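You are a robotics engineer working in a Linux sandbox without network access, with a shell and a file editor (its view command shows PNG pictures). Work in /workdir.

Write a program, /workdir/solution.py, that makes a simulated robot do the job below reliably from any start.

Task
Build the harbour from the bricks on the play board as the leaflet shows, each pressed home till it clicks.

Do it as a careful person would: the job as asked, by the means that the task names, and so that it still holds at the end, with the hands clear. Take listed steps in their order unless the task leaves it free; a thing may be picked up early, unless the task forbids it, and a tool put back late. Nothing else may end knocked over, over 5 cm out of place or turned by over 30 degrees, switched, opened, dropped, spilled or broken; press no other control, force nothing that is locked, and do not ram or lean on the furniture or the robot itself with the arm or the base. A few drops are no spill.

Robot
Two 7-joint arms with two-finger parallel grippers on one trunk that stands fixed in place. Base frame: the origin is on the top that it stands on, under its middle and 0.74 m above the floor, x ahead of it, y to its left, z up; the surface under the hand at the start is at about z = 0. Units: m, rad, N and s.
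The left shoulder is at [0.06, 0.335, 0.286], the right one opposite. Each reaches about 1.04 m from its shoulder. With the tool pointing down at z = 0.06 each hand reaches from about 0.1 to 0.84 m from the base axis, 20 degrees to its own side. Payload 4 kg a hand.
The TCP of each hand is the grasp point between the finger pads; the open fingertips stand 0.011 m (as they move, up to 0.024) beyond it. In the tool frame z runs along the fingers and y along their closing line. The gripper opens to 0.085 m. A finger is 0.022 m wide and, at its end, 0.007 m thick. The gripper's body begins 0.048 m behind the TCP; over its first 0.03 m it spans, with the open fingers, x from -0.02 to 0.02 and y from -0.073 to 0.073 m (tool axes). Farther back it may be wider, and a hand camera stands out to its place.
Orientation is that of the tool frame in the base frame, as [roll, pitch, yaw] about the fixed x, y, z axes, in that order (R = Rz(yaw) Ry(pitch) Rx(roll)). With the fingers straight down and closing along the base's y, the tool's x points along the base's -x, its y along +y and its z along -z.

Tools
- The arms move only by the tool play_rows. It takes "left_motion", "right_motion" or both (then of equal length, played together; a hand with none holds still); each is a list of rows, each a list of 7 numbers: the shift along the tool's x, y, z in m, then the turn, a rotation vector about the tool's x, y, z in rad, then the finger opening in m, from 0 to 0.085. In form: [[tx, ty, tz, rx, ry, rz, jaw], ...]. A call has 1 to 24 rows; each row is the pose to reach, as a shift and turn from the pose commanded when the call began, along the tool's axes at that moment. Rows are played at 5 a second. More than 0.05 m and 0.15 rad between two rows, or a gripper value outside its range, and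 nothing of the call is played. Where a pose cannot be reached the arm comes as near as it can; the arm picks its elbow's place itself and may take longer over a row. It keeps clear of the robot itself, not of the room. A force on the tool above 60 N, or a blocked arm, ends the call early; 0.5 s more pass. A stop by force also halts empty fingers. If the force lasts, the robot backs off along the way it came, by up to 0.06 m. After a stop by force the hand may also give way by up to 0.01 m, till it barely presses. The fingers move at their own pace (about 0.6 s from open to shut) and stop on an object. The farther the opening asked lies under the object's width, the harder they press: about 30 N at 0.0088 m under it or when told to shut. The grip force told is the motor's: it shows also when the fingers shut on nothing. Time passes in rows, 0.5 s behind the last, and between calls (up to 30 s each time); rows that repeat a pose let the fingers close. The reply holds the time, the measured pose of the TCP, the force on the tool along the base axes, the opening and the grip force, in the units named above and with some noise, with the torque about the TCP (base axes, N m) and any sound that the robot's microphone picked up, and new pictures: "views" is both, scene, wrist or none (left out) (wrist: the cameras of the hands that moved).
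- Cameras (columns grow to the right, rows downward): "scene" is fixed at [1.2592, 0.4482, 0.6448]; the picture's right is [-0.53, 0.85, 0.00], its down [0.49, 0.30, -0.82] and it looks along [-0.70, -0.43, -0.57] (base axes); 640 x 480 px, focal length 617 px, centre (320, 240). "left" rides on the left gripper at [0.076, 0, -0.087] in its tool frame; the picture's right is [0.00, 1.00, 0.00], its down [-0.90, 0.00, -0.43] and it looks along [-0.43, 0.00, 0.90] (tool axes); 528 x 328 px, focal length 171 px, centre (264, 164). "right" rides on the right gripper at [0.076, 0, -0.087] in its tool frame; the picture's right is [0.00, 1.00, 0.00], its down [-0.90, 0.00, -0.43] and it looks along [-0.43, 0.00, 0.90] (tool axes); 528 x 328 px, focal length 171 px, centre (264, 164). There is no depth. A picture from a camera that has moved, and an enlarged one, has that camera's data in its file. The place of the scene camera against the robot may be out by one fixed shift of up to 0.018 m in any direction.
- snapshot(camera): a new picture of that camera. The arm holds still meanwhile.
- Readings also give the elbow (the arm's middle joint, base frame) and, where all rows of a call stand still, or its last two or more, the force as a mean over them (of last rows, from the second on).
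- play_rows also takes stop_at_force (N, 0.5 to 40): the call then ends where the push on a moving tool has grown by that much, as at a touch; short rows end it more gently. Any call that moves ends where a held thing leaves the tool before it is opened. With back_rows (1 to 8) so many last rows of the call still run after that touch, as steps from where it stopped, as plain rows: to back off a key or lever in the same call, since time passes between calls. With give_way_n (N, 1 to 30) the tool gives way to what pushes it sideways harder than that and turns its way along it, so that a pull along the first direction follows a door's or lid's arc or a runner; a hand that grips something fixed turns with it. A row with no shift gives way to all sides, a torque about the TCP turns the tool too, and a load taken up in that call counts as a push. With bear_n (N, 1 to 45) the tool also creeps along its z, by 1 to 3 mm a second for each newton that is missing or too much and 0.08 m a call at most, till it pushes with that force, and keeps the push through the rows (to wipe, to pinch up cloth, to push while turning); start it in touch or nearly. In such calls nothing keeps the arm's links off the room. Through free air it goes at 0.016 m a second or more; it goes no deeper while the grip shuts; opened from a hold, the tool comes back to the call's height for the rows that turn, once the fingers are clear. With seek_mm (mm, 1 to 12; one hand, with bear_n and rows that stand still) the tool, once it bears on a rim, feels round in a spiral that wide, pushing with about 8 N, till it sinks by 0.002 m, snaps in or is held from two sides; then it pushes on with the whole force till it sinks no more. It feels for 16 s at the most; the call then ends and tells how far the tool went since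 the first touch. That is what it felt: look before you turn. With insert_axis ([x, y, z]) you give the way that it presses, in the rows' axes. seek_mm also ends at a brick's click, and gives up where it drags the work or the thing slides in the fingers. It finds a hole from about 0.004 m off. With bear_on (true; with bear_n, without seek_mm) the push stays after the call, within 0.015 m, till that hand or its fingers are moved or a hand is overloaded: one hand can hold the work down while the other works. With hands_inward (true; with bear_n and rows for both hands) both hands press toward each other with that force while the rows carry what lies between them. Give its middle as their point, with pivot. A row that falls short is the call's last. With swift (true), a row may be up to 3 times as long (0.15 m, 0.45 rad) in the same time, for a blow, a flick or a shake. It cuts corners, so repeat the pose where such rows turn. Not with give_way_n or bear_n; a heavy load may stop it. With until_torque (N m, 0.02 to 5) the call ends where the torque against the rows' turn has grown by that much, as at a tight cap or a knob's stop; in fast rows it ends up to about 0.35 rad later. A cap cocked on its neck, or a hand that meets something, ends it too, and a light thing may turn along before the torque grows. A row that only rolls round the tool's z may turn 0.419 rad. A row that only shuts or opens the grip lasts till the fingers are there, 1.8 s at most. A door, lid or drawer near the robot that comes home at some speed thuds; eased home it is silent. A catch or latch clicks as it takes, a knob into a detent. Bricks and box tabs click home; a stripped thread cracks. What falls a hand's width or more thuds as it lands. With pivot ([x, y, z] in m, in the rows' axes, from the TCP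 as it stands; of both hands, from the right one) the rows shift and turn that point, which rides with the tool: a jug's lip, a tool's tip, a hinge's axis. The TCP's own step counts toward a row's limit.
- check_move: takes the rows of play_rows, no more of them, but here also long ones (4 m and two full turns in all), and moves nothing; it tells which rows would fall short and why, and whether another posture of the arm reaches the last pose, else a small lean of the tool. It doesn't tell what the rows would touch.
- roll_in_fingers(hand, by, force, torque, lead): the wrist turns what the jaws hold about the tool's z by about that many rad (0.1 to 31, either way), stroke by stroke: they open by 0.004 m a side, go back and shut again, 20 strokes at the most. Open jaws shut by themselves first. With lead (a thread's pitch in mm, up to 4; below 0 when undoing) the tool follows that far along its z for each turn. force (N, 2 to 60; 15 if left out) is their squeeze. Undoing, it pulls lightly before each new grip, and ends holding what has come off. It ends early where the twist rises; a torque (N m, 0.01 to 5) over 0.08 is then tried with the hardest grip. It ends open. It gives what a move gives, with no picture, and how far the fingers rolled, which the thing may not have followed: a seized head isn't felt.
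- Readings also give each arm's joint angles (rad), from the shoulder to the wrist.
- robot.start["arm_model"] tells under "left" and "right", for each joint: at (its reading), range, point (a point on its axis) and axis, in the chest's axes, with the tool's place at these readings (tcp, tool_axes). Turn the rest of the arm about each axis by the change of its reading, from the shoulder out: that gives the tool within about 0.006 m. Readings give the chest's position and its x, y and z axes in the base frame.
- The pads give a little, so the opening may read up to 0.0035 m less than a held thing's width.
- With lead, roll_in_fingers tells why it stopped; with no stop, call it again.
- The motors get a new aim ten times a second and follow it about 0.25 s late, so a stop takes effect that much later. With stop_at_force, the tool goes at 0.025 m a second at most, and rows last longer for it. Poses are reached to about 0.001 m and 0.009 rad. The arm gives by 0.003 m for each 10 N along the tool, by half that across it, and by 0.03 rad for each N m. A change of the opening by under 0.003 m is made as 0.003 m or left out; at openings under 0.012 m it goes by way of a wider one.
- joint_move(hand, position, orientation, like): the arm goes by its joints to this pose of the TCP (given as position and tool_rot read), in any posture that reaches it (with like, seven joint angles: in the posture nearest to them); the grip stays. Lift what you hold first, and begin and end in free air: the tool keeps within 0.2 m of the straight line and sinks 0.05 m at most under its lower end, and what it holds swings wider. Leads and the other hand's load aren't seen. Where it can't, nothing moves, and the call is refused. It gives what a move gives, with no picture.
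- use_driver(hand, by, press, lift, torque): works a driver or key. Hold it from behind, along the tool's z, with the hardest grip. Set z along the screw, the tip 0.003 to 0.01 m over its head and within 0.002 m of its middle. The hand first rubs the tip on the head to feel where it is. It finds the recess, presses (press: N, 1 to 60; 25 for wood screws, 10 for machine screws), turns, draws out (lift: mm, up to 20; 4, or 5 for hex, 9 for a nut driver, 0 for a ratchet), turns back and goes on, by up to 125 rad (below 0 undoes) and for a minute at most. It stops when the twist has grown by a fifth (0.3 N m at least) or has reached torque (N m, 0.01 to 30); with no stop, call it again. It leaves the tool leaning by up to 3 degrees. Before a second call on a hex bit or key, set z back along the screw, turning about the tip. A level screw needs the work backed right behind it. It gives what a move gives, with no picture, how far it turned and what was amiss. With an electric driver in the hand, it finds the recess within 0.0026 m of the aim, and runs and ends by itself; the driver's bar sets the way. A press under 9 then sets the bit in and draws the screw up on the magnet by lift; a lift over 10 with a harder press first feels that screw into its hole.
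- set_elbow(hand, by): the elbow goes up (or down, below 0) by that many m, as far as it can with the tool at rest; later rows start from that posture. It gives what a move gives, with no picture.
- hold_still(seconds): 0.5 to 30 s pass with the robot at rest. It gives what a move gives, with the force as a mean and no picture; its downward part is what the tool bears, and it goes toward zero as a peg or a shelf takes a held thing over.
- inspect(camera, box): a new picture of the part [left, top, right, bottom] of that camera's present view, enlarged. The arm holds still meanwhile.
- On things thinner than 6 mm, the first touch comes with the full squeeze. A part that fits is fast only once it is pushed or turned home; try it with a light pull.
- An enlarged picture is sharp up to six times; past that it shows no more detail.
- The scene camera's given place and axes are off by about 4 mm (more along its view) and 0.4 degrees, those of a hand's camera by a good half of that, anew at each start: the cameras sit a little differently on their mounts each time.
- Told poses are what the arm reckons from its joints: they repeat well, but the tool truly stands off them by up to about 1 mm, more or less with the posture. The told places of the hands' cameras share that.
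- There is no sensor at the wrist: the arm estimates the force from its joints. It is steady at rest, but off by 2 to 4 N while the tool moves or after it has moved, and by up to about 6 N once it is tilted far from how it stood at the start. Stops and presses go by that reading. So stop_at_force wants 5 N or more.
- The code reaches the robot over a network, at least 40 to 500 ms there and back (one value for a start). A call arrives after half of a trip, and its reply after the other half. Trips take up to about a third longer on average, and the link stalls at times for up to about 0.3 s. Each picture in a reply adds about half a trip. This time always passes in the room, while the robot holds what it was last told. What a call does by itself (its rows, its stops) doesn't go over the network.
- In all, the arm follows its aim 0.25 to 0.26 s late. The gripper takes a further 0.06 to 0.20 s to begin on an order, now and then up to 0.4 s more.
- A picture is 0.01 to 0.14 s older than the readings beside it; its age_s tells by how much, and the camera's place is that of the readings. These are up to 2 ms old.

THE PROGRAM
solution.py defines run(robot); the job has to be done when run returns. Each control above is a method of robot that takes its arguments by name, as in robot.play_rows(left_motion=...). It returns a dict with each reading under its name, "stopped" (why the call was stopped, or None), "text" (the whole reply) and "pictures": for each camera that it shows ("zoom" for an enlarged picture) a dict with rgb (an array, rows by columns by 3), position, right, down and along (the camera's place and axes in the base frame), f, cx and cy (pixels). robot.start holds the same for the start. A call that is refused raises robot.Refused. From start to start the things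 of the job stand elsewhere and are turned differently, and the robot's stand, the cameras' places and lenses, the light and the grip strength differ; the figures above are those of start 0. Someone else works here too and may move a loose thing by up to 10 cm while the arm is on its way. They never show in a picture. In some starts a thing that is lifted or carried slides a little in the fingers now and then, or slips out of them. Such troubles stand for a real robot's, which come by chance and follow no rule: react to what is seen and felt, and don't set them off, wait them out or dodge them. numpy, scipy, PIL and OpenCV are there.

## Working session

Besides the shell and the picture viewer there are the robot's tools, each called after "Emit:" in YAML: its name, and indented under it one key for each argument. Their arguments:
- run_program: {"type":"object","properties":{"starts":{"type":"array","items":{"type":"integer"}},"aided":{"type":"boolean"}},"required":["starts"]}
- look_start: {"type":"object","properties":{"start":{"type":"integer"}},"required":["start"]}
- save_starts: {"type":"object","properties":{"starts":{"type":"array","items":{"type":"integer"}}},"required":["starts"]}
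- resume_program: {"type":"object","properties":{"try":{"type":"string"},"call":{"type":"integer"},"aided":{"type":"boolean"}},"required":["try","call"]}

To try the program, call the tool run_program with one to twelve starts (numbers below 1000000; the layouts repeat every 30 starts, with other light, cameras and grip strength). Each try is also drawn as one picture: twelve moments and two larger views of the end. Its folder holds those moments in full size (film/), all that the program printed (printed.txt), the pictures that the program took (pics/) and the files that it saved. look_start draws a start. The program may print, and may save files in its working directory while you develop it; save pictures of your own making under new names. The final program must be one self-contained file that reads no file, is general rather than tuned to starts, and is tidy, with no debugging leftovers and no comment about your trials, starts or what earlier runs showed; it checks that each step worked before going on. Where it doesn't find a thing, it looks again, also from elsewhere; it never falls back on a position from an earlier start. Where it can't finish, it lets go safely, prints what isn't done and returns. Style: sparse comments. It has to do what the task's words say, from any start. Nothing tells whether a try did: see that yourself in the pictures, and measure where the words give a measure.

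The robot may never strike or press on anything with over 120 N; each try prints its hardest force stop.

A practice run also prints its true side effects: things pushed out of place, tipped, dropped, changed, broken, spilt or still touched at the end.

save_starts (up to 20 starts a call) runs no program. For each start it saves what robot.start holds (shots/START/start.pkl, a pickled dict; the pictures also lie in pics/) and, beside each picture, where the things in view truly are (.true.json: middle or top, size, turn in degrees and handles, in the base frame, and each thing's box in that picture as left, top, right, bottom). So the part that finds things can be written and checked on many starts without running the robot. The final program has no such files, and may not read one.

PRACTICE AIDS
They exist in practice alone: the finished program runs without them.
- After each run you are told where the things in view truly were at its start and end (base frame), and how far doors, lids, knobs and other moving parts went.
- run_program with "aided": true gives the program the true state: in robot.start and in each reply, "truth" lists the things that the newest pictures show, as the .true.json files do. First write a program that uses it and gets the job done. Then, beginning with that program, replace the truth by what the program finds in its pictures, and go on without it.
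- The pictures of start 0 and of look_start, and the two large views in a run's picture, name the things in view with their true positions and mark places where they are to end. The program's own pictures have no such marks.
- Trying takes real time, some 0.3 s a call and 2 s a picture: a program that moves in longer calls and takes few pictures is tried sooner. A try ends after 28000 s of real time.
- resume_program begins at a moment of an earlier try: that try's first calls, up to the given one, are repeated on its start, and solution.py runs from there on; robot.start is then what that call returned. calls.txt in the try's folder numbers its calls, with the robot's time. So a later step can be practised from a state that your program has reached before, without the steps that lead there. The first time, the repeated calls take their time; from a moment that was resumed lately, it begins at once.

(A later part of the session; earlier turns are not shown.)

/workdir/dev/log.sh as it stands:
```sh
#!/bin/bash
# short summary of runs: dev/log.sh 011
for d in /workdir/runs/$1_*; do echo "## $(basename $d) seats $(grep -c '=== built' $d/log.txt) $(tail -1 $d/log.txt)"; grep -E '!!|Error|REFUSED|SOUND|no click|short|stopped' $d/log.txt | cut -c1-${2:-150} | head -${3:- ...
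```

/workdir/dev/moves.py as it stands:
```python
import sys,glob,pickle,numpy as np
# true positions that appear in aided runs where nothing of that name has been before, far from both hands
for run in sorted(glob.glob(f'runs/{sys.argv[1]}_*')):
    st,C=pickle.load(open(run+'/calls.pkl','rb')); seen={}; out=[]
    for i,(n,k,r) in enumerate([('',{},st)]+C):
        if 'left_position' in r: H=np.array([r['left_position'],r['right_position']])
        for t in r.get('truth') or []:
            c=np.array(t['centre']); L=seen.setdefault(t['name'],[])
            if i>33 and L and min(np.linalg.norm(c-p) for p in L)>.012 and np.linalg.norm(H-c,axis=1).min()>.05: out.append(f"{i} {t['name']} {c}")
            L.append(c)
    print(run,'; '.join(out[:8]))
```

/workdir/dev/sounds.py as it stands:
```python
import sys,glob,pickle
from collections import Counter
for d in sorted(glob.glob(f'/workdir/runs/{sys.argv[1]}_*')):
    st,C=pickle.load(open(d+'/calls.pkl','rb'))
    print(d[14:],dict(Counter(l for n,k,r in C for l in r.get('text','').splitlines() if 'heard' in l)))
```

Emit:
run_program:
  starts: [1,2,3,4,5,8,11,16,20,24,27,12]
  aided: true

```text
start 1: the program ran to its end; ended at 717 s after 540 calls; force stops 0; side effects: none; picture: runs/012_start1/film.png
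truly, at the start (base frame, m): blue base plate middle [0.544, -0.069, 0.014], turned -178.0 degrees; grey two-by-four brick middle [0.467, 0.25, 0.021], turned -45.0 degrees; grey two-by-four brick middle [0.542, -0.32, 0.021], turned 90.0 degrees; grey two-by-four brick middle [0.614, 0.31, 0.021], turned 9.0 degrees; red two-by-four brick middle [0.694, 0.12, 0.021], turned 48.0 degrees; yellow two-by-four brick middle [0.441, -0.216, 0.021], turned -41.0 degrees; white round brick middle [0.613, 0.18, 0.021], turned -98.0 degrees; red two-by-four brick middle [0.452, -0.352, 0.021], turned -147.0 degrees; red round brick middle [0.594, -0.441, 0.016], turned 1.0 degrees; green two-by-two sloped brick middle [0.702, -0.257, 0.021], turned -114.0 degrees; green two-by-two sloped brick middle [0.41, -0.427, 0.021], turned 30.0 degrees; black two-by-two sloped brick middle [0.533, -0.25, 0.021], turned -58.0 degrees; black two-by-two sloped brick middle [0.47, 0.184, 0.021], turned 95.0 degrees; white round brick middle [0.62, -0.196, 0.021], turned 117.0 degrees; yellow two-by-two brick middle [0.532, 0.321, 0.021], turned -1.0 degrees; red two-by-two building plate middle [0.634, -0.261, 0.014], turned -22.0 degrees
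truly, at the end (base frame, m): blue base plate middle [0.534, -0.068, 0.014], turned -178.0 degrees; grey two-by-four brick middle [0.468, -0.023, 0.027], turned 2.0 degrees; grey two-by-four brick middle [0.532, -0.02, 0.027], turned 2.0 degrees; grey two-by-four brick middle [0.596, -0.018, 0.027], turned 2.0 degrees; red two-by-four brick middle [0.468, -0.023, 0.066], turned 2.0 degrees; yellow two-by-four brick middle [0.532, -0.02, 0.046], turned 2.0 degrees; white round brick middle [0.612, -0.017, 0.046], turned -88.0 degrees; red two-by-four brick middle [0.468, -0.023, 0.046], turned -178.0 degrees; red round brick middle [0.612, -0.017, 0.066], turned 92.0 degrees; green two-by-two sloped brick middle [0.517, -0.021, 0.066], turned -178.0 degrees; green two-by-two sloped brick middle [0.548, -0.02, 0.066], turned 2.0 degrees; black two-by-two sloped brick middle [0.484, -0.023, 0.085], turned 2.0 degrees; black two-by-two sloped brick middle [0.452, -0.024, 0.085], turned -178.0 degrees; white round brick middle [0.612, -0.017, 0.085], turned -177.0 degrees; yellow two-by-two brick middle [0.612, -0.018, 0.104], turned 3.0 degrees; red two-by-two building plate middle [0.612, -0.018, 0.117], turned 3.0 degrees
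[540 717] !! The harbour is built. [540 717] real 1186 cpu 39

start 2: the program ran to its end; ended at 767 s after 572 calls; force stops 0; side effects: none; picture: runs/012_start2/film.png
truly, at the start (base frame, m): blue base plate middle [0.536, 0.048, 0.014], turned 170.0 degrees; grey two-by-four brick middle [0.477, 0.36, 0.021], turned -80.0 degrees; grey two-by-four brick middle [0.543, -0.272, 0.021], turned 89.0 degrees; grey two-by-four brick middle [0.473, 0.273, 0.021], turned 159.0 degrees; red two-by-four brick middle [0.588, 0.397, 0.018], turned 109.0 degrees; yellow two-by-four brick middle [0.482, -0.141, 0.021], turned -152.0 degrees; white round brick middle [0.53, 0.207, 0.021], turned 56.0 degrees; red two-by-four brick middle [0.431, -0.331, 0.021], turned 169.0 degrees; red round brick middle [0.711, -0.282, 0.021], turned 76.0 degrees; green two-by-two sloped brick middle [0.672, -0.219, 0.021], turned -94.0 degrees; green two-by-two sloped brick middle [0.579, -0.146, 0.021], turned 95.0 degrees; black two-by-two sloped brick middle [0.702, -0.164, 0.021], turned -19.0 degrees; black two-by-two sloped brick middle [0.704, 0.368, 0.021], turned -175.0 degrees; white round brick middle [0.54, -0.378, 0.021], turned 48.0 degrees; yellow two-by-two brick middle [0.714, 0.315, 0.021], turned 53.0 degrees; red two-by-two building plate middle [0.529, -0.206, 0.014], turned -163.0 degrees
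truly, at the end (base frame, m): blue base plate middle [0.534, 0.047, 0.014], turned 169.0 degrees; grey two-by-four brick middle [0.462, 0.013, 0.027], turned -11.0 degrees; grey two-by-four brick middle [0.524, 0.0, 0.027], turned -11.0 degrees; grey two-by-four brick middle [0.587, -0.013, 0.027], turned 169.0 degrees; red two-by-four brick middle [0.587, -0.012, 0.066], turned 169.0 degrees; yellow two-by-four brick middle [0.524, 0.0, 0.046], turned 169.0 degrees; white round brick middle [0.446, 0.016, 0.085], turned -12.0 degrees; red two-by-four brick middle [0.587, -0.013, 0.046], turned 169.0 degrees; red round brick middle [0.446, 0.016, 0.066], turned 79.0 degrees; green two-by-two sloped brick middle [0.509, 0.003, 0.066], turned 169.0 degrees; green two-by-two sloped brick middle [0.54, -0.003, 0.066], turned -11.0 degrees; black two-by-two sloped brick middle [0.603, -0.016, 0.085], turned -11.0 degrees; black two-by-two sloped brick middle [0.571, -0.009, 0.085], turned 169.0 degrees; white round brick middle [0.446, 0.016, 0.046], turned 79.0 degrees; yellow two-by-two brick middle [0.446, 0.016, 0.104], turned 79.0 degrees; red two-by-two building plate middle [0.446, 0.016, 0.117], turned -101.0 degrees
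[572 767] !! The harbour is built. [572 767] real 1186 cpu 41

start 3: the program ran to its end; ended at 254 s after 192 calls; force stops 0; side effects: harbour is still touched; picture: runs/012_start3/film.png
truly, at the start (base frame, m): blue base plate middle [0.633, -0.042, 0.014], turned -11.0 degrees; grey two-by-four brick middle [0.478, 0.123, 0.021], turned -175.0 degrees; grey two-by-four brick middle [0.623, -0.275, 0.021], turned -15.0 degrees; grey two-by-four brick middle [0.706, 0.266, 0.021], turned -71.0 degrees; red two-by-four brick middle [0.629, 0.341, 0.02], turned 83.0 degrees; yellow two-by-four brick middle [0.455, -0.361, 0.021], turned 119.0 degrees; white round brick middle [0.501, 0.337, 0.017], turned 141.0 degrees; red two-by-four brick middle [0.434, -0.2, 0.021], turned -11.0 degrees; red round brick middle [0.535, -0.444, 0.016], turned -180.0 degrees; green two-by-two sloped brick middle [0.689, -0.448, 0.017], turned 154.0 degrees; green two-by-two sloped brick middle [0.658, -0.202, 0.021], turned 17.0 degrees; black two-by-two sloped brick middle [0.533, -0.379, 0.021], turned 167.0 degrees; black two-by-two sloped brick middle [0.568, 0.262, 0.021], turned 63.0 degrees; white round brick middle [0.605, -0.399, 0.021], turned -153.0 degrees; yellow two-by-two brick middle [0.57, 0.105, 0.021], turned -51.0 degrees; red two-by-two building plate middle [0.53, -0.232, 0.014], turned 156.0 degrees
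truly, at the end (base frame, m): blue base plate middle [0.632, -0.042, 0.014], turned -11.0 degrees; grey two-by-four brick middle [0.623, -0.089, 0.027], turned 169.0 degrees; grey two-by-four brick middle [0.686, -0.101, 0.027], turned -11.0 degrees; grey two-by-four brick middle [0.56, -0.077, 0.027], turned -11.0 degrees; red two-by-four brick middle [0.503, 0.071, 0.085], turned -150.0 degrees; yellow two-by-four brick middle [0.623, -0.089, 0.046], turned 169.0 degrees; white round brick middle [0.501, 0.337, 0.017], turned 142.0 degrees; red two-by-four brick middle [0.686, -0.101, 0.046], turned -11.0 degrees; red round brick middle [0.535, -0.444, 0.016], turned 180.0 degrees; green two-by-two sloped brick middle [0.689, -0.448, 0.017], turned 154.0 degrees; green two-by-two sloped brick middle [0.658, -0.202, 0.021], turned 17.0 degrees; black two-by-two sloped brick middle [0.533, -0.379, 0.021], turned 167.0 degrees; black two-by-two sloped brick middle [0.568, 0.262, 0.021], turned 63.0 degrees; white round brick middle [0.544, -0.074, 0.046], turned -100.0 degrees; yellow two-by-two brick middle [0.57, 0.105, 0.021], turned -51.0 degrees; red two-by-two building plate middle [0.53, -0.232, 0.014], turned 156.0 degrees
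~^^^^^^^^^^^^^^^^^^^^^^^^^^^^
  File "solution.py", line 866, in blobs
    free &= 1 - view.mask_of(apply(brick.pose, brick.model.outline), 2.5 * MM / view.pixel_size(brick.centre))
                ~~~~~~~~~~~~^^^^^^^^^^^^^^^^^^^^^^^^^^^^^^^^^^^^^^^^^^^^^^^^^^^^^^^^^^^^^^^^^^^^^^^^^^^^^^^^^^
  File "solution.py", line 389, in mask_of
    cv2.polylines(mask, [hull], True, 1, 2 * int(grow) + 1)
    ~~~~~~~~~~~~~^^^^^^^^^^^^^^^^^^^^^^^^^^^^^^^^^^^^^^^^^^
cv2.error: OpenCV(4.12.0) /io/opencv/modules/imgproc/src/drawing.cpp:2057: error: (-215:Assertion failed) pts && npts && ncontours >= 0 && 0 <= thickness && thickness <= MAX_THICKNESS && 0 <= shift && shift <= XY_SHIFT in function 'polylines'


 [192 254] real 505 cpu 40

start 4: the program ran to its end; ended at 774 s after 584 calls; force stops 0; side effects: none; picture: runs/012_start4/film.png
truly, at the start (base frame, m): blue base plate middle [0.476, -0.023, 0.014], turned 110.0 degrees; grey two-by-four brick middle [0.585, 0.343, 0.021], turned -5.0 degrees; grey two-by-four brick middle [0.557, -0.198, 0.021], turned 74.0 degrees; grey two-by-four brick middle [0.511, 0.394, 0.019], turned -93.0 degrees; red two-by-four brick middle [0.446, 0.337, 0.021], turned -64.0 degrees; yellow two-by-four brick middle [0.39, -0.245, 0.021], turned 55.0 degrees; white round brick middle [0.616, 0.249, 0.021], turned 12.0 degrees; red two-by-four brick middle [0.377, -0.342, 0.021], turned -98.0 degrees; red round brick middle [0.463, -0.236, 0.021], turned -14.0 degrees; green two-by-two sloped brick middle [0.619, -0.147, 0.021], turned 163.0 degrees; green two-by-two sloped brick middle [0.611, -0.396, 0.017], turned 8.0 degrees; black two-by-two sloped brick middle [0.5, -0.293, 0.021], turned -90.0 degrees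; black two-by-two sloped brick middle [0.56, 0.161, 0.021], turned 89.0 degrees; white round brick middle [0.481, -0.368, 0.021], turned 7.0 degrees; yellow two-by-two brick middle [0.506, 0.264, 0.021], turned -107.0 degrees; red two-by-two building plate middle [0.677, -0.288, 0.012], turned 0.0 degrees
truly, at the end (base frame, m): blue base plate middle [0.467, -0.026, 0.014], turned 109.0 degrees; grey two-by-four brick middle [0.442, -0.102, 0.027], turned -71.0 degrees; grey two-by-four brick middle [0.422, -0.041, 0.027], turned 108.0 degrees; grey two-by-four brick middle [0.402, 0.02, 0.027], turned -71.0 degrees; red two-by-four brick middle [0.442, -0.102, 0.046], turned -71.0 degrees; yellow two-by-four brick middle [0.422, -0.041, 0.046], turned 109.0 degrees; white round brick middle [0.397, 0.035, 0.085], turned 18.0 degrees; red two-by-four brick middle [0.442, -0.102, 0.066], turned -71.0 degrees; red round brick middle [0.397, 0.035, 0.066], turned 19.0 degrees; green two-by-two sloped brick middle [0.427, -0.056, 0.066], turned -72.0 degrees; green two-by-two sloped brick middle [0.417, -0.026, 0.066], turned 109.0 degrees; black two-by-two sloped brick middle [0.447, -0.117, 0.085], turned -71.0 degrees; black two-by-two sloped brick middle [0.437, -0.086, 0.085], turned 109.0 degrees; white round brick middle [0.397, 0.035, 0.046], turned 18.0 degrees; yellow two-by-two brick middle [0.397, 0.035, 0.104], turned -162.0 degrees; red two-by-two building plate middle [0.397, 0.035, 0.117], turned 18.0 degrees
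[584 774] !! The harbour is built. [584 774] real 1353 cpu 41

start 5: the program ran to its end; ended at 876 s after 592 calls; force stops 0; side effects: none; picture: runs/012_start5/film.png
truly, at the start (base frame, m): blue base plate middle [0.468, 0.385, 0.014], turned -40.0 degrees; grey two-by-four brick middle [0.213, 0.577, 0.021], turned -46.0 degrees; grey two-by-four brick middle [0.545, 0.115, 0.021], turned -119.0 degrees; grey two-by-four brick middle [0.292, 0.634, 0.021], turned 155.0 degrees; red two-by-four brick middle [0.189, 0.695, 0.017], turned 139.0 degrees; yellow two-by-four brick middle [0.439, 0.142, 0.021], turned -176.0 degrees; white round brick middle [0.244, 0.47, 0.021], turned 30.0 degrees; red two-by-four brick middle [0.528, 0.015, 0.021], turned 29.0 degrees; red round brick middle [0.706, 0.226, 0.021], turned -126.0 degrees; green two-by-two sloped brick middle [0.673, 0.297, 0.017], turned -26.0 degrees; green two-by-two sloped brick middle [0.589, 0.216, 0.021], turned -24.0 degrees; black two-by-two sloped brick middle [0.674, 0.118, 0.021], turned -119.0 degrees; black two-by-two sloped brick middle [0.318, 0.474, 0.021], turned 134.0 degrees; white round brick middle [0.64, 0.243, 0.021], turned 47.0 degrees; yellow two-by-two brick middle [0.126, 0.471, 0.021], turned -95.0 degrees; red two-by-two building plate middle [0.716, 0.146, 0.014], turned 44.0 degrees
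truly, at the end (base frame, m): blue base plate middle [0.475, 0.374, 0.014], turned -41.0 degrees; grey two-by-four brick middle [0.395, 0.38, 0.027], turned 139.0 degrees; grey two-by-four brick middle [0.491, 0.296, 0.027], turned 139.0 degrees; grey two-by-four brick middle [0.443, 0.338, 0.027], turned 139.0 degrees; red two-by-four brick middle [0.491, 0.296, 0.066], turned -41.0 degrees; yellow two-by-four brick middle [0.443, 0.338, 0.046], turned 139.0 degrees; white round brick middle [0.383, 0.391, 0.085], turned 49.0 degrees; red two-by-four brick middle [0.491, 0.296, 0.046], turned -41.0 degrees; red round brick middle [0.383, 0.391, 0.066], turned -131.0 degrees; green two-by-two sloped brick middle [0.431, 0.349, 0.066], turned 139.0 degrees; green two-by-two sloped brick middle [0.455, 0.327, 0.066], turned -41.0 degrees; black two-by-two sloped brick middle [0.503, 0.285, 0.085], turned -41.0 degrees; black two-by-two sloped brick middle [0.479, 0.307, 0.085], turned 139.0 degrees; white round brick middle [0.383, 0.391, 0.046], turned 49.0 degrees; yellow two-by-two brick middle [0.383, 0.391, 0.104], turned 139.0 degrees; red two-by-two building plate middle [0.383, 0.391, 0.117], turned 139.0 degrees
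[592 876] !! The harbour is built. [592 876] real 1466 cpu 74

start 8: the program ran to its end; ended at 954 s after 612 calls; force stops 0; side effects: none; picture: runs/012_start8/film.png
truly, at the start (base frame, m): blue base plate middle [0.647, -0.04, 0.014], turned 11.0 degrees; grey two-by-four brick middle [0.545, 0.175, 0.021], turned 1.0 degrees; grey two-by-four brick middle [0.627, -0.201, 0.021], turned -81.0 degrees; grey two-by-four brick middle [0.656, 0.293, 0.021], turned -129.0 degrees; red two-by-four brick middle [0.509, 0.237, 0.021], turned -146.0 degrees; yellow two-by-four brick middle [0.432, -0.233, 0.021], turned -165.0 degrees; white round brick middle [0.531, 0.317, 0.021], turned -119.0 degrees; red two-by-four brick middle [0.483, -0.323, 0.021], turned 78.0 degrees; red round brick middle [0.68, -0.386, 0.021], turned -146.0 degrees; green two-by-two sloped brick middle [0.515, -0.448, 0.017], turned 2.0 degrees; green two-by-two sloped brick middle [0.726, -0.199, 0.019], turned -144.0 degrees; black two-by-two sloped brick middle [0.518, -0.253, 0.021], turned 97.0 degrees; black two-by-two sloped brick middle [0.612, 0.225, 0.021], turned 105.0 degrees; white round brick middle [0.621, -0.453, 0.012], turned -54.0 degrees; yellow two-by-two brick middle [0.58, 0.351, 0.016], turned 95.0 degrees; red two-by-two building plate middle [0.568, -0.449, 0.01], turned 0.0 degrees
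truly, at the end (base frame, m): blue base plate middle [0.576, -0.041, 0.014], turned 10.0 degrees; grey two-by-four brick middle [0.631, 0.018, 0.027], turned 10.0 degrees; grey two-by-four brick middle [0.568, 0.007, 0.027], turned -170.0 degrees; grey two-by-four brick middle [0.505, -0.005, 0.027], turned -170.0 degrees; red two-by-four brick middle [0.505, -0.005, 0.046], turned -170.0 degrees; yellow two-by-four brick middle [0.568, 0.007, 0.046], turned -170.0 degrees; white round brick middle [0.646, 0.021, 0.085], turned -80.0 degrees; red two-by-four brick middle [0.505, -0.005, 0.066], turned 10.0 degrees; red round brick middle [0.646, 0.021, 0.066], turned -80.0 degrees; green two-by-two sloped brick middle [0.552, 0.004, 0.066], turned -170.0 degrees; green two-by-two sloped brick middle [0.584, 0.01, 0.066], turned 10.0 degrees; black two-by-two sloped brick middle [0.521, -0.002, 0.085], turned 10.0 degrees; black two-by-two sloped brick middle [0.489, -0.008, 0.085], turned -170.0 degrees; white round brick middle [0.647, 0.021, 0.046], turned -80.0 degrees; yellow two-by-two brick middle [0.646, 0.021, 0.104], turned -170.0 degrees; red two-by-two building plate middle [0.646, 0.021, 0.117], turned 100.0 degrees
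[612 954] !! The harbour is built. [612 954] real 1430 cpu 61

start 11: the program ran to its end; ended at 779 s after 583 calls; force stops 0; side effects: none; picture: runs/012_start11/film.png
truly, at the start (base frame, m): blue base plate middle [0.604, -0.044, 0.014], turned -145.0 degrees; grey two-by-four brick middle [0.489, 0.333, 0.021], turned -137.0 degrees; grey two-by-four brick middle [0.543, -0.272, 0.021], turned 89.0 degrees; grey two-by-four brick middle [0.635, 0.331, 0.021], turned -79.0 degrees; red two-by-four brick middle [0.708, 0.399, 0.018], turned 22.0 degrees; yellow two-by-four brick middle [0.481, -0.24, 0.021], turned -87.0 degrees; white round brick middle [0.539, 0.164, 0.021], turned -107.0 degrees; red two-by-four brick middle [0.439, -0.124, 0.021], turned 14.0 degrees; red round brick middle [0.721, -0.208, 0.017], turned -133.0 degrees; green two-by-two sloped brick middle [0.676, -0.347, 0.021], turned 33.0 degrees; green two-by-two sloped brick middle [0.518, -0.398, 0.017], turned 10.0 degrees; black two-by-two sloped brick middle [0.547, -0.188, 0.021], turned 93.0 degrees; black two-by-two sloped brick middle [0.691, 0.294, 0.021], turned -2.0 degrees; white round brick middle [0.65, -0.234, 0.021], turned 168.0 degrees; yellow two-by-two brick middle [0.562, 0.391, 0.019], turned -48.0 degrees; red two-by-two building plate middle [0.422, -0.377, 0.014], turned -150.0 degrees
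truly, at the end (base frame, m): blue base plate middle [0.599, -0.043, 0.014], turned -144.0 degrees; grey two-by-four brick middle [0.622, 0.034, 0.027], turned -144.0 degrees; grey two-by-four brick middle [0.519, -0.042, 0.027], turned 36.0 degrees; grey two-by-four brick middle [0.57, -0.004, 0.027], turned 36.0 degrees; red two-by-four brick middle [0.519, -0.042, 0.066], turned 36.0 degrees; yellow two-by-four brick middle [0.57, -0.004, 0.046], turned -144.0 degrees; white round brick middle [0.635, 0.043, 0.046], turned -144.0 degrees; red two-by-four brick middle [0.519, -0.042, 0.046], turned 36.0 degrees; red round brick middle [0.635, 0.043, 0.066], turned 126.0 degrees; green two-by-two sloped brick middle [0.583, 0.005, 0.066], turned 36.0 degrees; green two-by-two sloped brick middle [0.558, -0.014, 0.066], turned -144.0 degrees; black two-by-two sloped brick middle [0.506, -0.051, 0.085], turned -144.0 degrees; black two-by-two sloped brick middle [0.532, -0.033, 0.085], turned 36.0 degrees; white round brick middle [0.635, 0.043, 0.085], turned 127.0 degrees; yellow two-by-two brick middle [0.635, 0.043, 0.104], turned 36.0 degrees; red two-by-two building plate middle [0.635, 0.043, 0.117], turned -144.0 degrees
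[583 779] !! The harbour is built. [583 779] real 1289 cpu 48

start 16: the program ran to its end; ended at 698 s after 580 calls; force stops 0; side effects: none; picture: runs/012_start16/film.png
truly, at the start (base frame, m): blue base plate middle [0.453, 0.305, 0.014], turned 56.0 degrees; grey two-by-four brick middle [0.208, 0.495, 0.021], turned -138.0 degrees; grey two-by-four brick middle [0.576, 0.121, 0.021], turned 134.0 degrees; grey two-by-four brick middle [0.112, 0.584, 0.021], turned -116.0 degrees; red two-by-four brick middle [0.235, 0.66, 0.021], turned -153.0 degrees; yellow two-by-four brick middle [0.461, 0.103, 0.021], turned 46.0 degrees; white round brick middle [0.135, 0.506, 0.021], turned 51.0 degrees; red two-by-four brick middle [0.569, -0.025, 0.021], turned 170.0 degrees; red round brick middle [0.68, 0.255, 0.021], turned 34.0 degrees; green two-by-two sloped brick middle [0.619, 0.279, 0.021], turned 117.0 degrees; green two-by-two sloped brick middle [0.619, 0.057, 0.021], turned 55.0 degrees; black two-by-two sloped brick middle [0.542, 0.214, 0.021], turned 145.0 degrees; black two-by-two sloped brick middle [0.298, 0.508, 0.021], turned -140.0 degrees; white round brick middle [0.614, 0.151, 0.021], turned 58.0 degrees; yellow two-by-two brick middle [0.181, 0.42, 0.021], turned 78.0 degrees; red two-by-two building plate middle [0.658, 0.189, 0.014], turned 130.0 degrees
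truly, at the end (base frame, m): blue base plate middle [0.451, 0.308, 0.014], turned 55.0 degrees; grey two-by-four brick middle [0.491, 0.281, 0.027], turned -125.0 degrees; grey two-by-four brick middle [0.527, 0.333, 0.027], turned 55.0 degrees; grey two-by-four brick middle [0.454, 0.228, 0.027], turned 55.0 degrees; red two-by-four brick middle [0.527, 0.333, 0.066], turned -125.0 degrees; yellow two-by-four brick middle [0.491, 0.281, 0.046], turned 55.0 degrees; white round brick middle [0.445, 0.215, 0.085], turned -35.0 degrees; red two-by-four brick middle [0.527, 0.333, 0.046], turned -125.0 degrees; red round brick middle [0.445, 0.215, 0.066], turned 55.0 degrees; green two-by-two sloped brick middle [0.5, 0.294, 0.066], turned 55.0 degrees; green two-by-two sloped brick middle [0.481, 0.268, 0.066], turned -125.0 degrees; black two-by-two sloped brick middle [0.536, 0.346, 0.085], turned 55.0 degrees; black two-by-two sloped brick middle [0.518, 0.32, 0.085], turned -125.0 degrees; white round brick middle [0.445, 0.215, 0.046], turned 55.0 degrees; yellow two-by-two brick middle [0.276, 0.328, 0.021], turned 68.0 degrees; red two-by-two building plate middle [0.658, 0.189, 0.014], turned 130.0 degrees
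[580 698] !! Not set: yellow 2x2, red plate, orange 2x6, green round, white 2x2, white slo [580 698] real 1132 cpu 47

start 20: the program ran to its end; ended at 701 s after 574 calls; force stops 0; side effects: none; picture: runs/012_start20/film.png
truly, at the start (base frame, m): blue base plate middle [0.396, 0.383, 0.014], turned -164.0 degrees; grey two-by-four brick middle [0.167, 0.622, 0.021], turned 53.0 degrees; grey two-by-four brick middle [0.672, 0.344, 0.021], turned 36.0 degrees; grey two-by-four brick middle [0.148, 0.701, 0.019], turned 21.0 degrees; red two-by-four brick middle [0.104, 0.595, 0.021], turned 130.0 degrees; yellow two-by-four brick middle [0.455, 0.17, 0.021], turned 12.0 degrees; white round brick middle [0.31, 0.528, 0.021], turned -157.0 degrees; red two-by-four brick middle [0.536, 0.132, 0.021], turned -26.0 degrees; red round brick middle [0.633, 0.097, 0.021], turned 16.0 degrees; green two-by-two sloped brick middle [0.744, 0.181, 0.017], turned 43.0 degrees; green two-by-two sloped brick middle [0.55, 0.31, 0.021], turned 148.0 degrees; black two-by-two sloped brick middle [0.605, 0.386, 0.021], turned -45.0 degrees; black two-by-two sloped brick middle [0.163, 0.518, 0.021], turned 102.0 degrees; white round brick middle [0.585, 0.017, 0.012], turned 135.0 degrees; yellow two-by-two brick middle [0.221, 0.482, 0.021], turned 143.0 degrees; red two-by-two building plate middle [0.693, 0.28, 0.014], turned -169.0 degrees
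truly, at the end (base frame, m): blue base plate middle [0.39, 0.376, 0.014], turned -164.0 degrees; grey two-by-four brick middle [0.315, 0.405, 0.027], turned 16.0 degrees; grey two-by-four brick middle [0.377, 0.422, 0.027], turned 16.0 degrees; grey two-by-four brick middle [0.439, 0.44, 0.027], turned 16.0 degrees; red two-by-four brick middle [0.315, 0.405, 0.066], turned -164.0 degrees; yellow two-by-four brick middle [0.377, 0.422, 0.046], turned 16.0 degrees; white round brick middle [0.454, 0.444, 0.085], turned -164.0 degrees; red two-by-four brick middle [0.315, 0.405, 0.046], turned 16.0 degrees; red round brick middle [0.454, 0.444, 0.066], turned 16.0 degrees; green two-by-two sloped brick middle [0.392, 0.427, 0.066], turned 16.0 degrees; green two-by-two sloped brick middle [0.362, 0.418, 0.066], turned -164.0 degrees; black two-by-two sloped brick middle [0.3, 0.401, 0.085], turned -164.0 degrees; black two-by-two sloped brick middle [0.331, 0.41, 0.085], turned 16.0 degrees; white round brick middle [0.454, 0.444, 0.046], turned -164.0 degrees; yellow two-by-two brick middle [0.454, 0.444, 0.104], turned 106.0 degrees; red two-by-two building plate middle [0.455, 0.444, 0.117], turned -164.0 degrees
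[574 701] !! The harbour is built. [574 701] real 1254 cpu 63

start 24: the program ran to its end; ended at 790 s after 582 calls; force stops 0; side effects: none; picture: runs/012_start24/film.png
truly, at the start (base frame, m): blue base plate middle [0.631, 0.015, 0.014], turned -112.0 degrees; grey two-by-four brick middle [0.549, 0.396, 0.019], turned 44.0 degrees; grey two-by-four brick middle [0.543, -0.272, 0.021], turned 89.0 degrees; grey two-by-four brick middle [0.673, 0.309, 0.021], turned 90.0 degrees; red two-by-four brick middle [0.708, 0.403, 0.018], turned -49.0 degrees; yellow two-by-four brick middle [0.449, -0.204, 0.021], turned 16.0 degrees; white round brick middle [0.58, 0.221, 0.021], turned 145.0 degrees; red two-by-four brick middle [0.483, -0.364, 0.021], turned 172.0 degrees; red round brick middle [0.397, -0.373, 0.021], turned 111.0 degrees; green two-by-two sloped brick middle [0.607, -0.193, 0.021], turned 85.0 degrees; green two-by-two sloped brick middle [0.547, -0.347, 0.021], turned 90.0 degrees; black two-by-two sloped brick middle [0.716, -0.295, 0.021], turned -13.0 degrees; black two-by-two sloped brick middle [0.606, 0.316, 0.021], turned -154.0 degrees; white round brick middle [0.728, -0.216, 0.017], turned -162.0 degrees; yellow two-by-two brick middle [0.478, 0.157, 0.021], turned -173.0 degrees; red two-by-two building plate middle [0.599, -0.275, 0.014], turned -132.0 degrees
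truly, at the end (base frame, m): blue base plate middle [0.626, 0.016, 0.014], turned -113.0 degrees; grey two-by-four brick middle [0.606, 0.093, 0.027], turned 67.0 degrees; grey two-by-four brick middle [0.581, 0.034, 0.027], turned 67.0 degrees; grey two-by-four brick middle [0.556, -0.025, 0.027], turned 67.0 degrees; red two-by-four brick middle [0.556, -0.025, 0.066], turned -113.0 degrees; yellow two-by-four brick middle [0.581, 0.034, 0.046], turned 67.0 degrees; white round brick middle [0.612, 0.108, 0.046], turned 157.0 degrees; red two-by-four brick middle [0.556, -0.025, 0.046], turned -113.0 degrees; red round brick middle [0.612, 0.108, 0.066], turned -113.0 degrees; green two-by-two sloped brick middle [0.588, 0.049, 0.066], turned 67.0 degrees; green two-by-two sloped brick middle [0.575, 0.02, 0.066], turned -113.0 degrees; black two-by-two sloped brick middle [0.563, -0.01, 0.085], turned 67.0 degrees; black two-by-two sloped brick middle [0.55, -0.039, 0.085], turned -113.0 degrees; white round brick middle [0.612, 0.108, 0.085], turned -23.0 degrees; yellow two-by-two brick middle [0.612, 0.108, 0.104], turned 157.0 degrees; red two-by-two building plate middle [0.612, 0.108, 0.117], turned -113.0 degrees
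[582 790] !! The harbour is built. [582 790] real 1255 cpu 50

start 27: the program ran to its end; ended at 888 s after 547 calls; force stops 0; side effects: none; picture: runs/012_start27/film.png
truly, at the start (base frame, m): blue base plate middle [0.638, 0.001, 0.014], turned -15.0 degrees; grey two-by-four brick middle [0.609, 0.307, 0.021], turned -91.0 degrees; grey two-by-four brick middle [0.543, -0.272, 0.021], turned 89.0 degrees; grey two-by-four brick middle [0.674, 0.348, 0.021], turned -161.0 degrees; red two-by-four brick middle [0.52, 0.372, 0.021], turned 139.0 degrees; yellow two-by-four brick middle [0.431, -0.155, 0.021], turned -166.0 degrees; white round brick middle [0.592, 0.23, 0.021], turned -1.0 degrees; red two-by-four brick middle [0.452, -0.362, 0.021], turned -115.0 degrees; red round brick middle [0.62, -0.184, 0.021], turned -159.0 degrees; green two-by-two sloped brick middle [0.73, -0.291, 0.018], turned -102.0 degrees; green two-by-two sloped brick middle [0.747, -0.239, 0.016], turned 1.0 degrees; black two-by-two sloped brick middle [0.554, -0.149, 0.021], turned 105.0 degrees; black two-by-two sloped brick middle [0.61, 0.161, 0.021], turned 89.0 degrees; white round brick middle [0.557, -0.394, 0.016], turned 90.0 degrees; yellow two-by-two brick middle [0.53, 0.305, 0.021], turned -154.0 degrees; red two-by-two building plate middle [0.612, -0.283, 0.014], turned 94.0 degrees
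truly, at the end (base frame, m): blue base plate middle [0.596, 0.017, 0.014], turned -15.0 degrees; grey two-by-four brick middle [0.521, -0.013, 0.027], turned -15.0 degrees; grey two-by-four brick middle [0.583, -0.03, 0.027], turned -15.0 degrees; grey two-by-four brick middle [0.645, -0.046, 0.027], turned 165.0 degrees; red two-by-four brick middle [0.645, -0.046, 0.066], turned 165.0 degrees; yellow two-by-four brick middle [0.583, -0.03, 0.046], turned 165.0 degrees; white round brick middle [0.506, -0.009, 0.046], turned -15.0 degrees; red two-by-four brick middle [0.645, -0.046, 0.046], turned 165.0 degrees; red round brick middle [0.506, -0.009, 0.066], turned -105.0 degrees; green two-by-two sloped brick middle [0.568, -0.025, 0.066], turned 165.0 degrees; green two-by-two sloped brick middle [0.598, -0.034, 0.066], turned -15.0 degrees; black two-by-two sloped brick middle [0.66, -0.05, 0.085], turned -15.0 degrees; black two-by-two sloped brick middle [0.629, -0.042, 0.085], turned 165.0 degrees; white round brick middle [0.506, -0.008, 0.085], turned 165.0 degrees; yellow two-by-two brick middle [0.506, -0.008, 0.104], turned 165.0 degrees; red two-by-two building plate middle [0.506, -0.008, 0.117], turned 165.0 degrees
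[547 888] !! The harbour is built. [547 888] real 1335 cpu 48

start 12: the program ran to its end; ended at 703 s after 533 calls; force stops 0; side effects: none; picture: runs/012_start12/film.png
truly, at the start (base frame, m): blue base plate middle [0.571, -0.064, 0.014], turned 15.0 degrees; grey two-by-four brick middle [0.696, 0.397, 0.018], turned -29.0 degrees; grey two-by-four brick middle [0.481, -0.399, 0.016], turned 0.0 degrees; grey two-by-four brick middle [0.673, 0.309, 0.021], turned 90.0 degrees; red two-by-four brick middle [0.57, 0.393, 0.019], turned -102.0 degrees; yellow two-by-four brick middle [0.481, -0.24, 0.021], turned -87.0 degrees; white round brick middle [0.495, 0.378, 0.021], turned 116.0 degrees; red two-by-four brick middle [0.477, -0.315, 0.021], turned -28.0 degrees; red round brick middle [0.709, -0.265, 0.021], turned -134.0 degrees; green two-by-two sloped brick middle [0.717, -0.157, 0.021], turned -132.0 degrees; green two-by-two sloped brick middle [0.547, -0.347, 0.021], turned 90.0 degrees; black two-by-two sloped brick middle [0.637, -0.221, 0.021], turned 135.0 degrees; black two-by-two sloped brick middle [0.562, 0.156, 0.021], turned 0.0 degrees; white round brick middle [0.624, -0.284, 0.021], turned -71.0 degrees; yellow two-by-two brick middle [0.589, 0.228, 0.021], turned 44.0 degrees; red two-by-two building plate middle [0.563, -0.281, 0.014], turned -80.0 degrees
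truly, at the end (base frame, m): blue base plate middle [0.568, -0.061, 0.014], turned 15.0 degrees; grey two-by-four brick middle [0.494, -0.032, 0.027], turned 15.0 degrees; grey two-by-four brick middle [0.618, 0.001, 0.027], turned 15.0 degrees; grey two-by-four brick middle [0.556, -0.015, 0.027], turned -165.0 degrees; red two-by-four brick middle [0.494, -0.032, 0.066], turned 15.0 degrees; yellow two-by-four brick middle [0.556, -0.015, 0.046], turned -165.0 degrees; white round brick middle [0.633, 0.005, 0.085], turned 105.0 degrees; red two-by-four brick middle [0.494, -0.032, 0.046], turned 15.0 degrees; red round brick middle [0.633, 0.005, 0.066], turned -75.0 degrees; green two-by-two sloped brick middle [0.541, -0.019, 0.066], turned -165.0 degrees; green two-by-two sloped brick middle [0.572, -0.011, 0.066], turned 15.0 degrees; black two-by-two sloped brick middle [0.479, -0.036, 0.085], turned -165.0 degrees; black two-by-two sloped brick middle [0.51, -0.028, 0.085], turned 15.0 degrees; white round brick middle [0.633, 0.005, 0.046], turned -75.0 degrees; yellow two-by-two brick middle [0.633, 0.005, 0.104], turned 105.0 degrees; red two-by-two building plate middle [0.633, 0.005, 0.117], turned -75.0 degrees
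[533 702] !! The harbour is built. [533 702] real 1171 cpu 44
```

```bash
cd /workdir
dev/log.sh 012 130 9 | grep -v 'is built'; python3 dev/sounds.py 012; python3 dev/moves.py 012 | cut -c1-250
```

```text
## 012_start1 seats 20 [540 717] real 1186 cpu 39
[107 140] no click [ 0.1 -0.3  3.5]
[166 213] no click [-0.3 -0.2  2.7]
[267 349] no click [-0.  -0.3  3.3]
[347 455] SOUND heard: pop
## 012_start11 seats 20 [583 779] real 1289 cpu 48
[161 208] no click [-0.3  0.1  3. ]
[308 406] no click [-0.1 -0.2  2.5]
[425 564] no click [-0.9 -0.1  2.5]
## 012_start12 seats 20 [533 702] real 1171 cpu 44
[256 339] no click None
[306 398] no click [-0.7 -0.3  2.6]
## 012_start16 seats 13 [580 698] real 1132 cpu 47
[114 154] no click [-0.   0.   4.1]
[341 454] no click None
[346 459] no click None
[368 489] stopped left stopped in row 5 (left hand): the force on the tool changed by as much as was asked; the commanded pose now
[404 536] short right [-168.9  129.3  -84.6] 229 [ 1.2  1.1 -0.2  0.9  0.2  1.1 -0.1] [ 0.6  1.1 -0. ]
[405 537] short right [-169.2  129.5  -84.8] 229 [ 1.2  1.1 -0.2  0.9  0.2  1.1 -0.1] [ 0.6  1.1 -0. ]
[405 537] !! the right hand fell short; trying again
[408 539] short right [-169.2  129.1  -80.7] 228 [ 1.2  1.1 -0.2  0.9  0.2  1.1 -0.1] [ 0.6  1.1 -0. ]
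[409 540] short right [-169.2  129.1  -80.5] 228 [ 1.2  1.1 -0.2  0.9  0.2  1.1 -0.1] [ 0.6  1.1 -0. ]
## 012_start2 seats 20 [572 767] real 1186 cpu 41
[135 191] stopped right stopped in row 5 (right hand): the held thing left the tool; the commanded pose is now the measured one [ 
[135 191] !! the right hand was stopped on its way; trying again
[259 357] no click None
[267 365] no click [ 3.1 -0.4 -1.8]
[296 403] no click None
[352 477] stopped left stopped in row 6 (left hand): the held thing left the tool; the commanded pose is now the measured one [ 0.
[352 477] !! the left hand was stopped on its way; trying again
[465 620] no click [ 0.163 -0.14   0.402]
## 012_start20 seats 20 [574 701] real 1254 cpu 63
[116 142] no click [ 0.2 -0.3  3.7]
[231 291] SOUND heard: pop
[313 398] no click [-0.3  0.2  3.5]
[356 447] no click None
[362 452] no click None
[371 461] no click [ 0.3 -0.   3.9]
## 012_start24 seats 20 [582 790] real 1255 cpu 50
[147 204] no click [-0.  -0.4  3. ]
[543 734] SOUND heard: pop
## 012_start27 seats 20 [547 888] real 1335 cpu 48
## 012_start3 seats 6 [192 254] real 505 cpu 40
## 012_start4 seats 20 [584 774] real 1353 cpu 41
[209 282] no click [-0.   0.   2.9]
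[308 405] no click [-0.  -0.4  3.5]
[334 439] stopped right stopped in row 5 (right hand): the held thing left the tool; the commanded pose is now the measured one [0
[423 562] no click [-0.5  0.3  2.7]
[460 609] no click [-0.8 -0.3  3.2]
## 012_start5 seats 20 [592 876] real 1466 cpu 74
[201 309] no click [-0.2 -0.1  3.9]
[249 375] no click None
[383 577] !! the red plate cannot be gripped; trying again
[550 821] no click None
[555 827] no click None
## 012_start8 seats 20 [612 954] real 1430 cpu 61
[328 528] no click [-0.6 -0.1  3.1]
[364 577] no click [-0.2 -0.2  2.7]
[471 743] no click [ 0.6 -0.3  2.2]
012_start1 {'heard: click': 21, 'heard: pop': 1}
012_start11 {'heard: click': 20}
012_start12 {'heard: click': 20}
012_start16 {'heard: click': 13}
012_start2 {'heard: click': 20}
012_start20 {'heard: click': 19, 'heard: pop': 1, 'heard: click, click': 1}
012_start24 {'heard: click': 21, 'heard: pop, click': 1, 'heard: pop': 1}
012_start27 {'heard: click': 20}
012_start3 {'heard: click': 6}
012_start4 {'heard: click': 20, 'heard: pop, click': 2}
012_start5 {'heard: click': 20}
012_start8 {'heard: click': 20}
runs/012_start1 
runs/012_start11 
runs/012_start12 
runs/012_start16 149 yellow two-by-four brick [0.513 0.074 0.021]; 151 yellow two-by-four brick [0.538 0.06  0.021]; 579 yellow two-by-two brick [0.276 0.328 0.021]
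runs/012_start2 135 yellow two-by-four brick [ 0.498 -0.09   0.021]; 352 black two-by-two sloped brick [0.581 0.074 0.031]
runs/012_start20 
runs/012_start24 165 yellow two-by-four brick [ 0.447 -0.143  0.021]
runs/012_start27 75 grey two-by-four brick [0.666 0.291 0.021]
runs/012_start3 91 grey two-by-four brick [0.686 0.244 0.021]
runs/012_start4 
runs/012_start5 
runs/012_start8 194 red two-by-four brick [ 0.543 -0.334  0.021]; 195 red two-by-four brick [ 0.565 -0.338  0.021]
```

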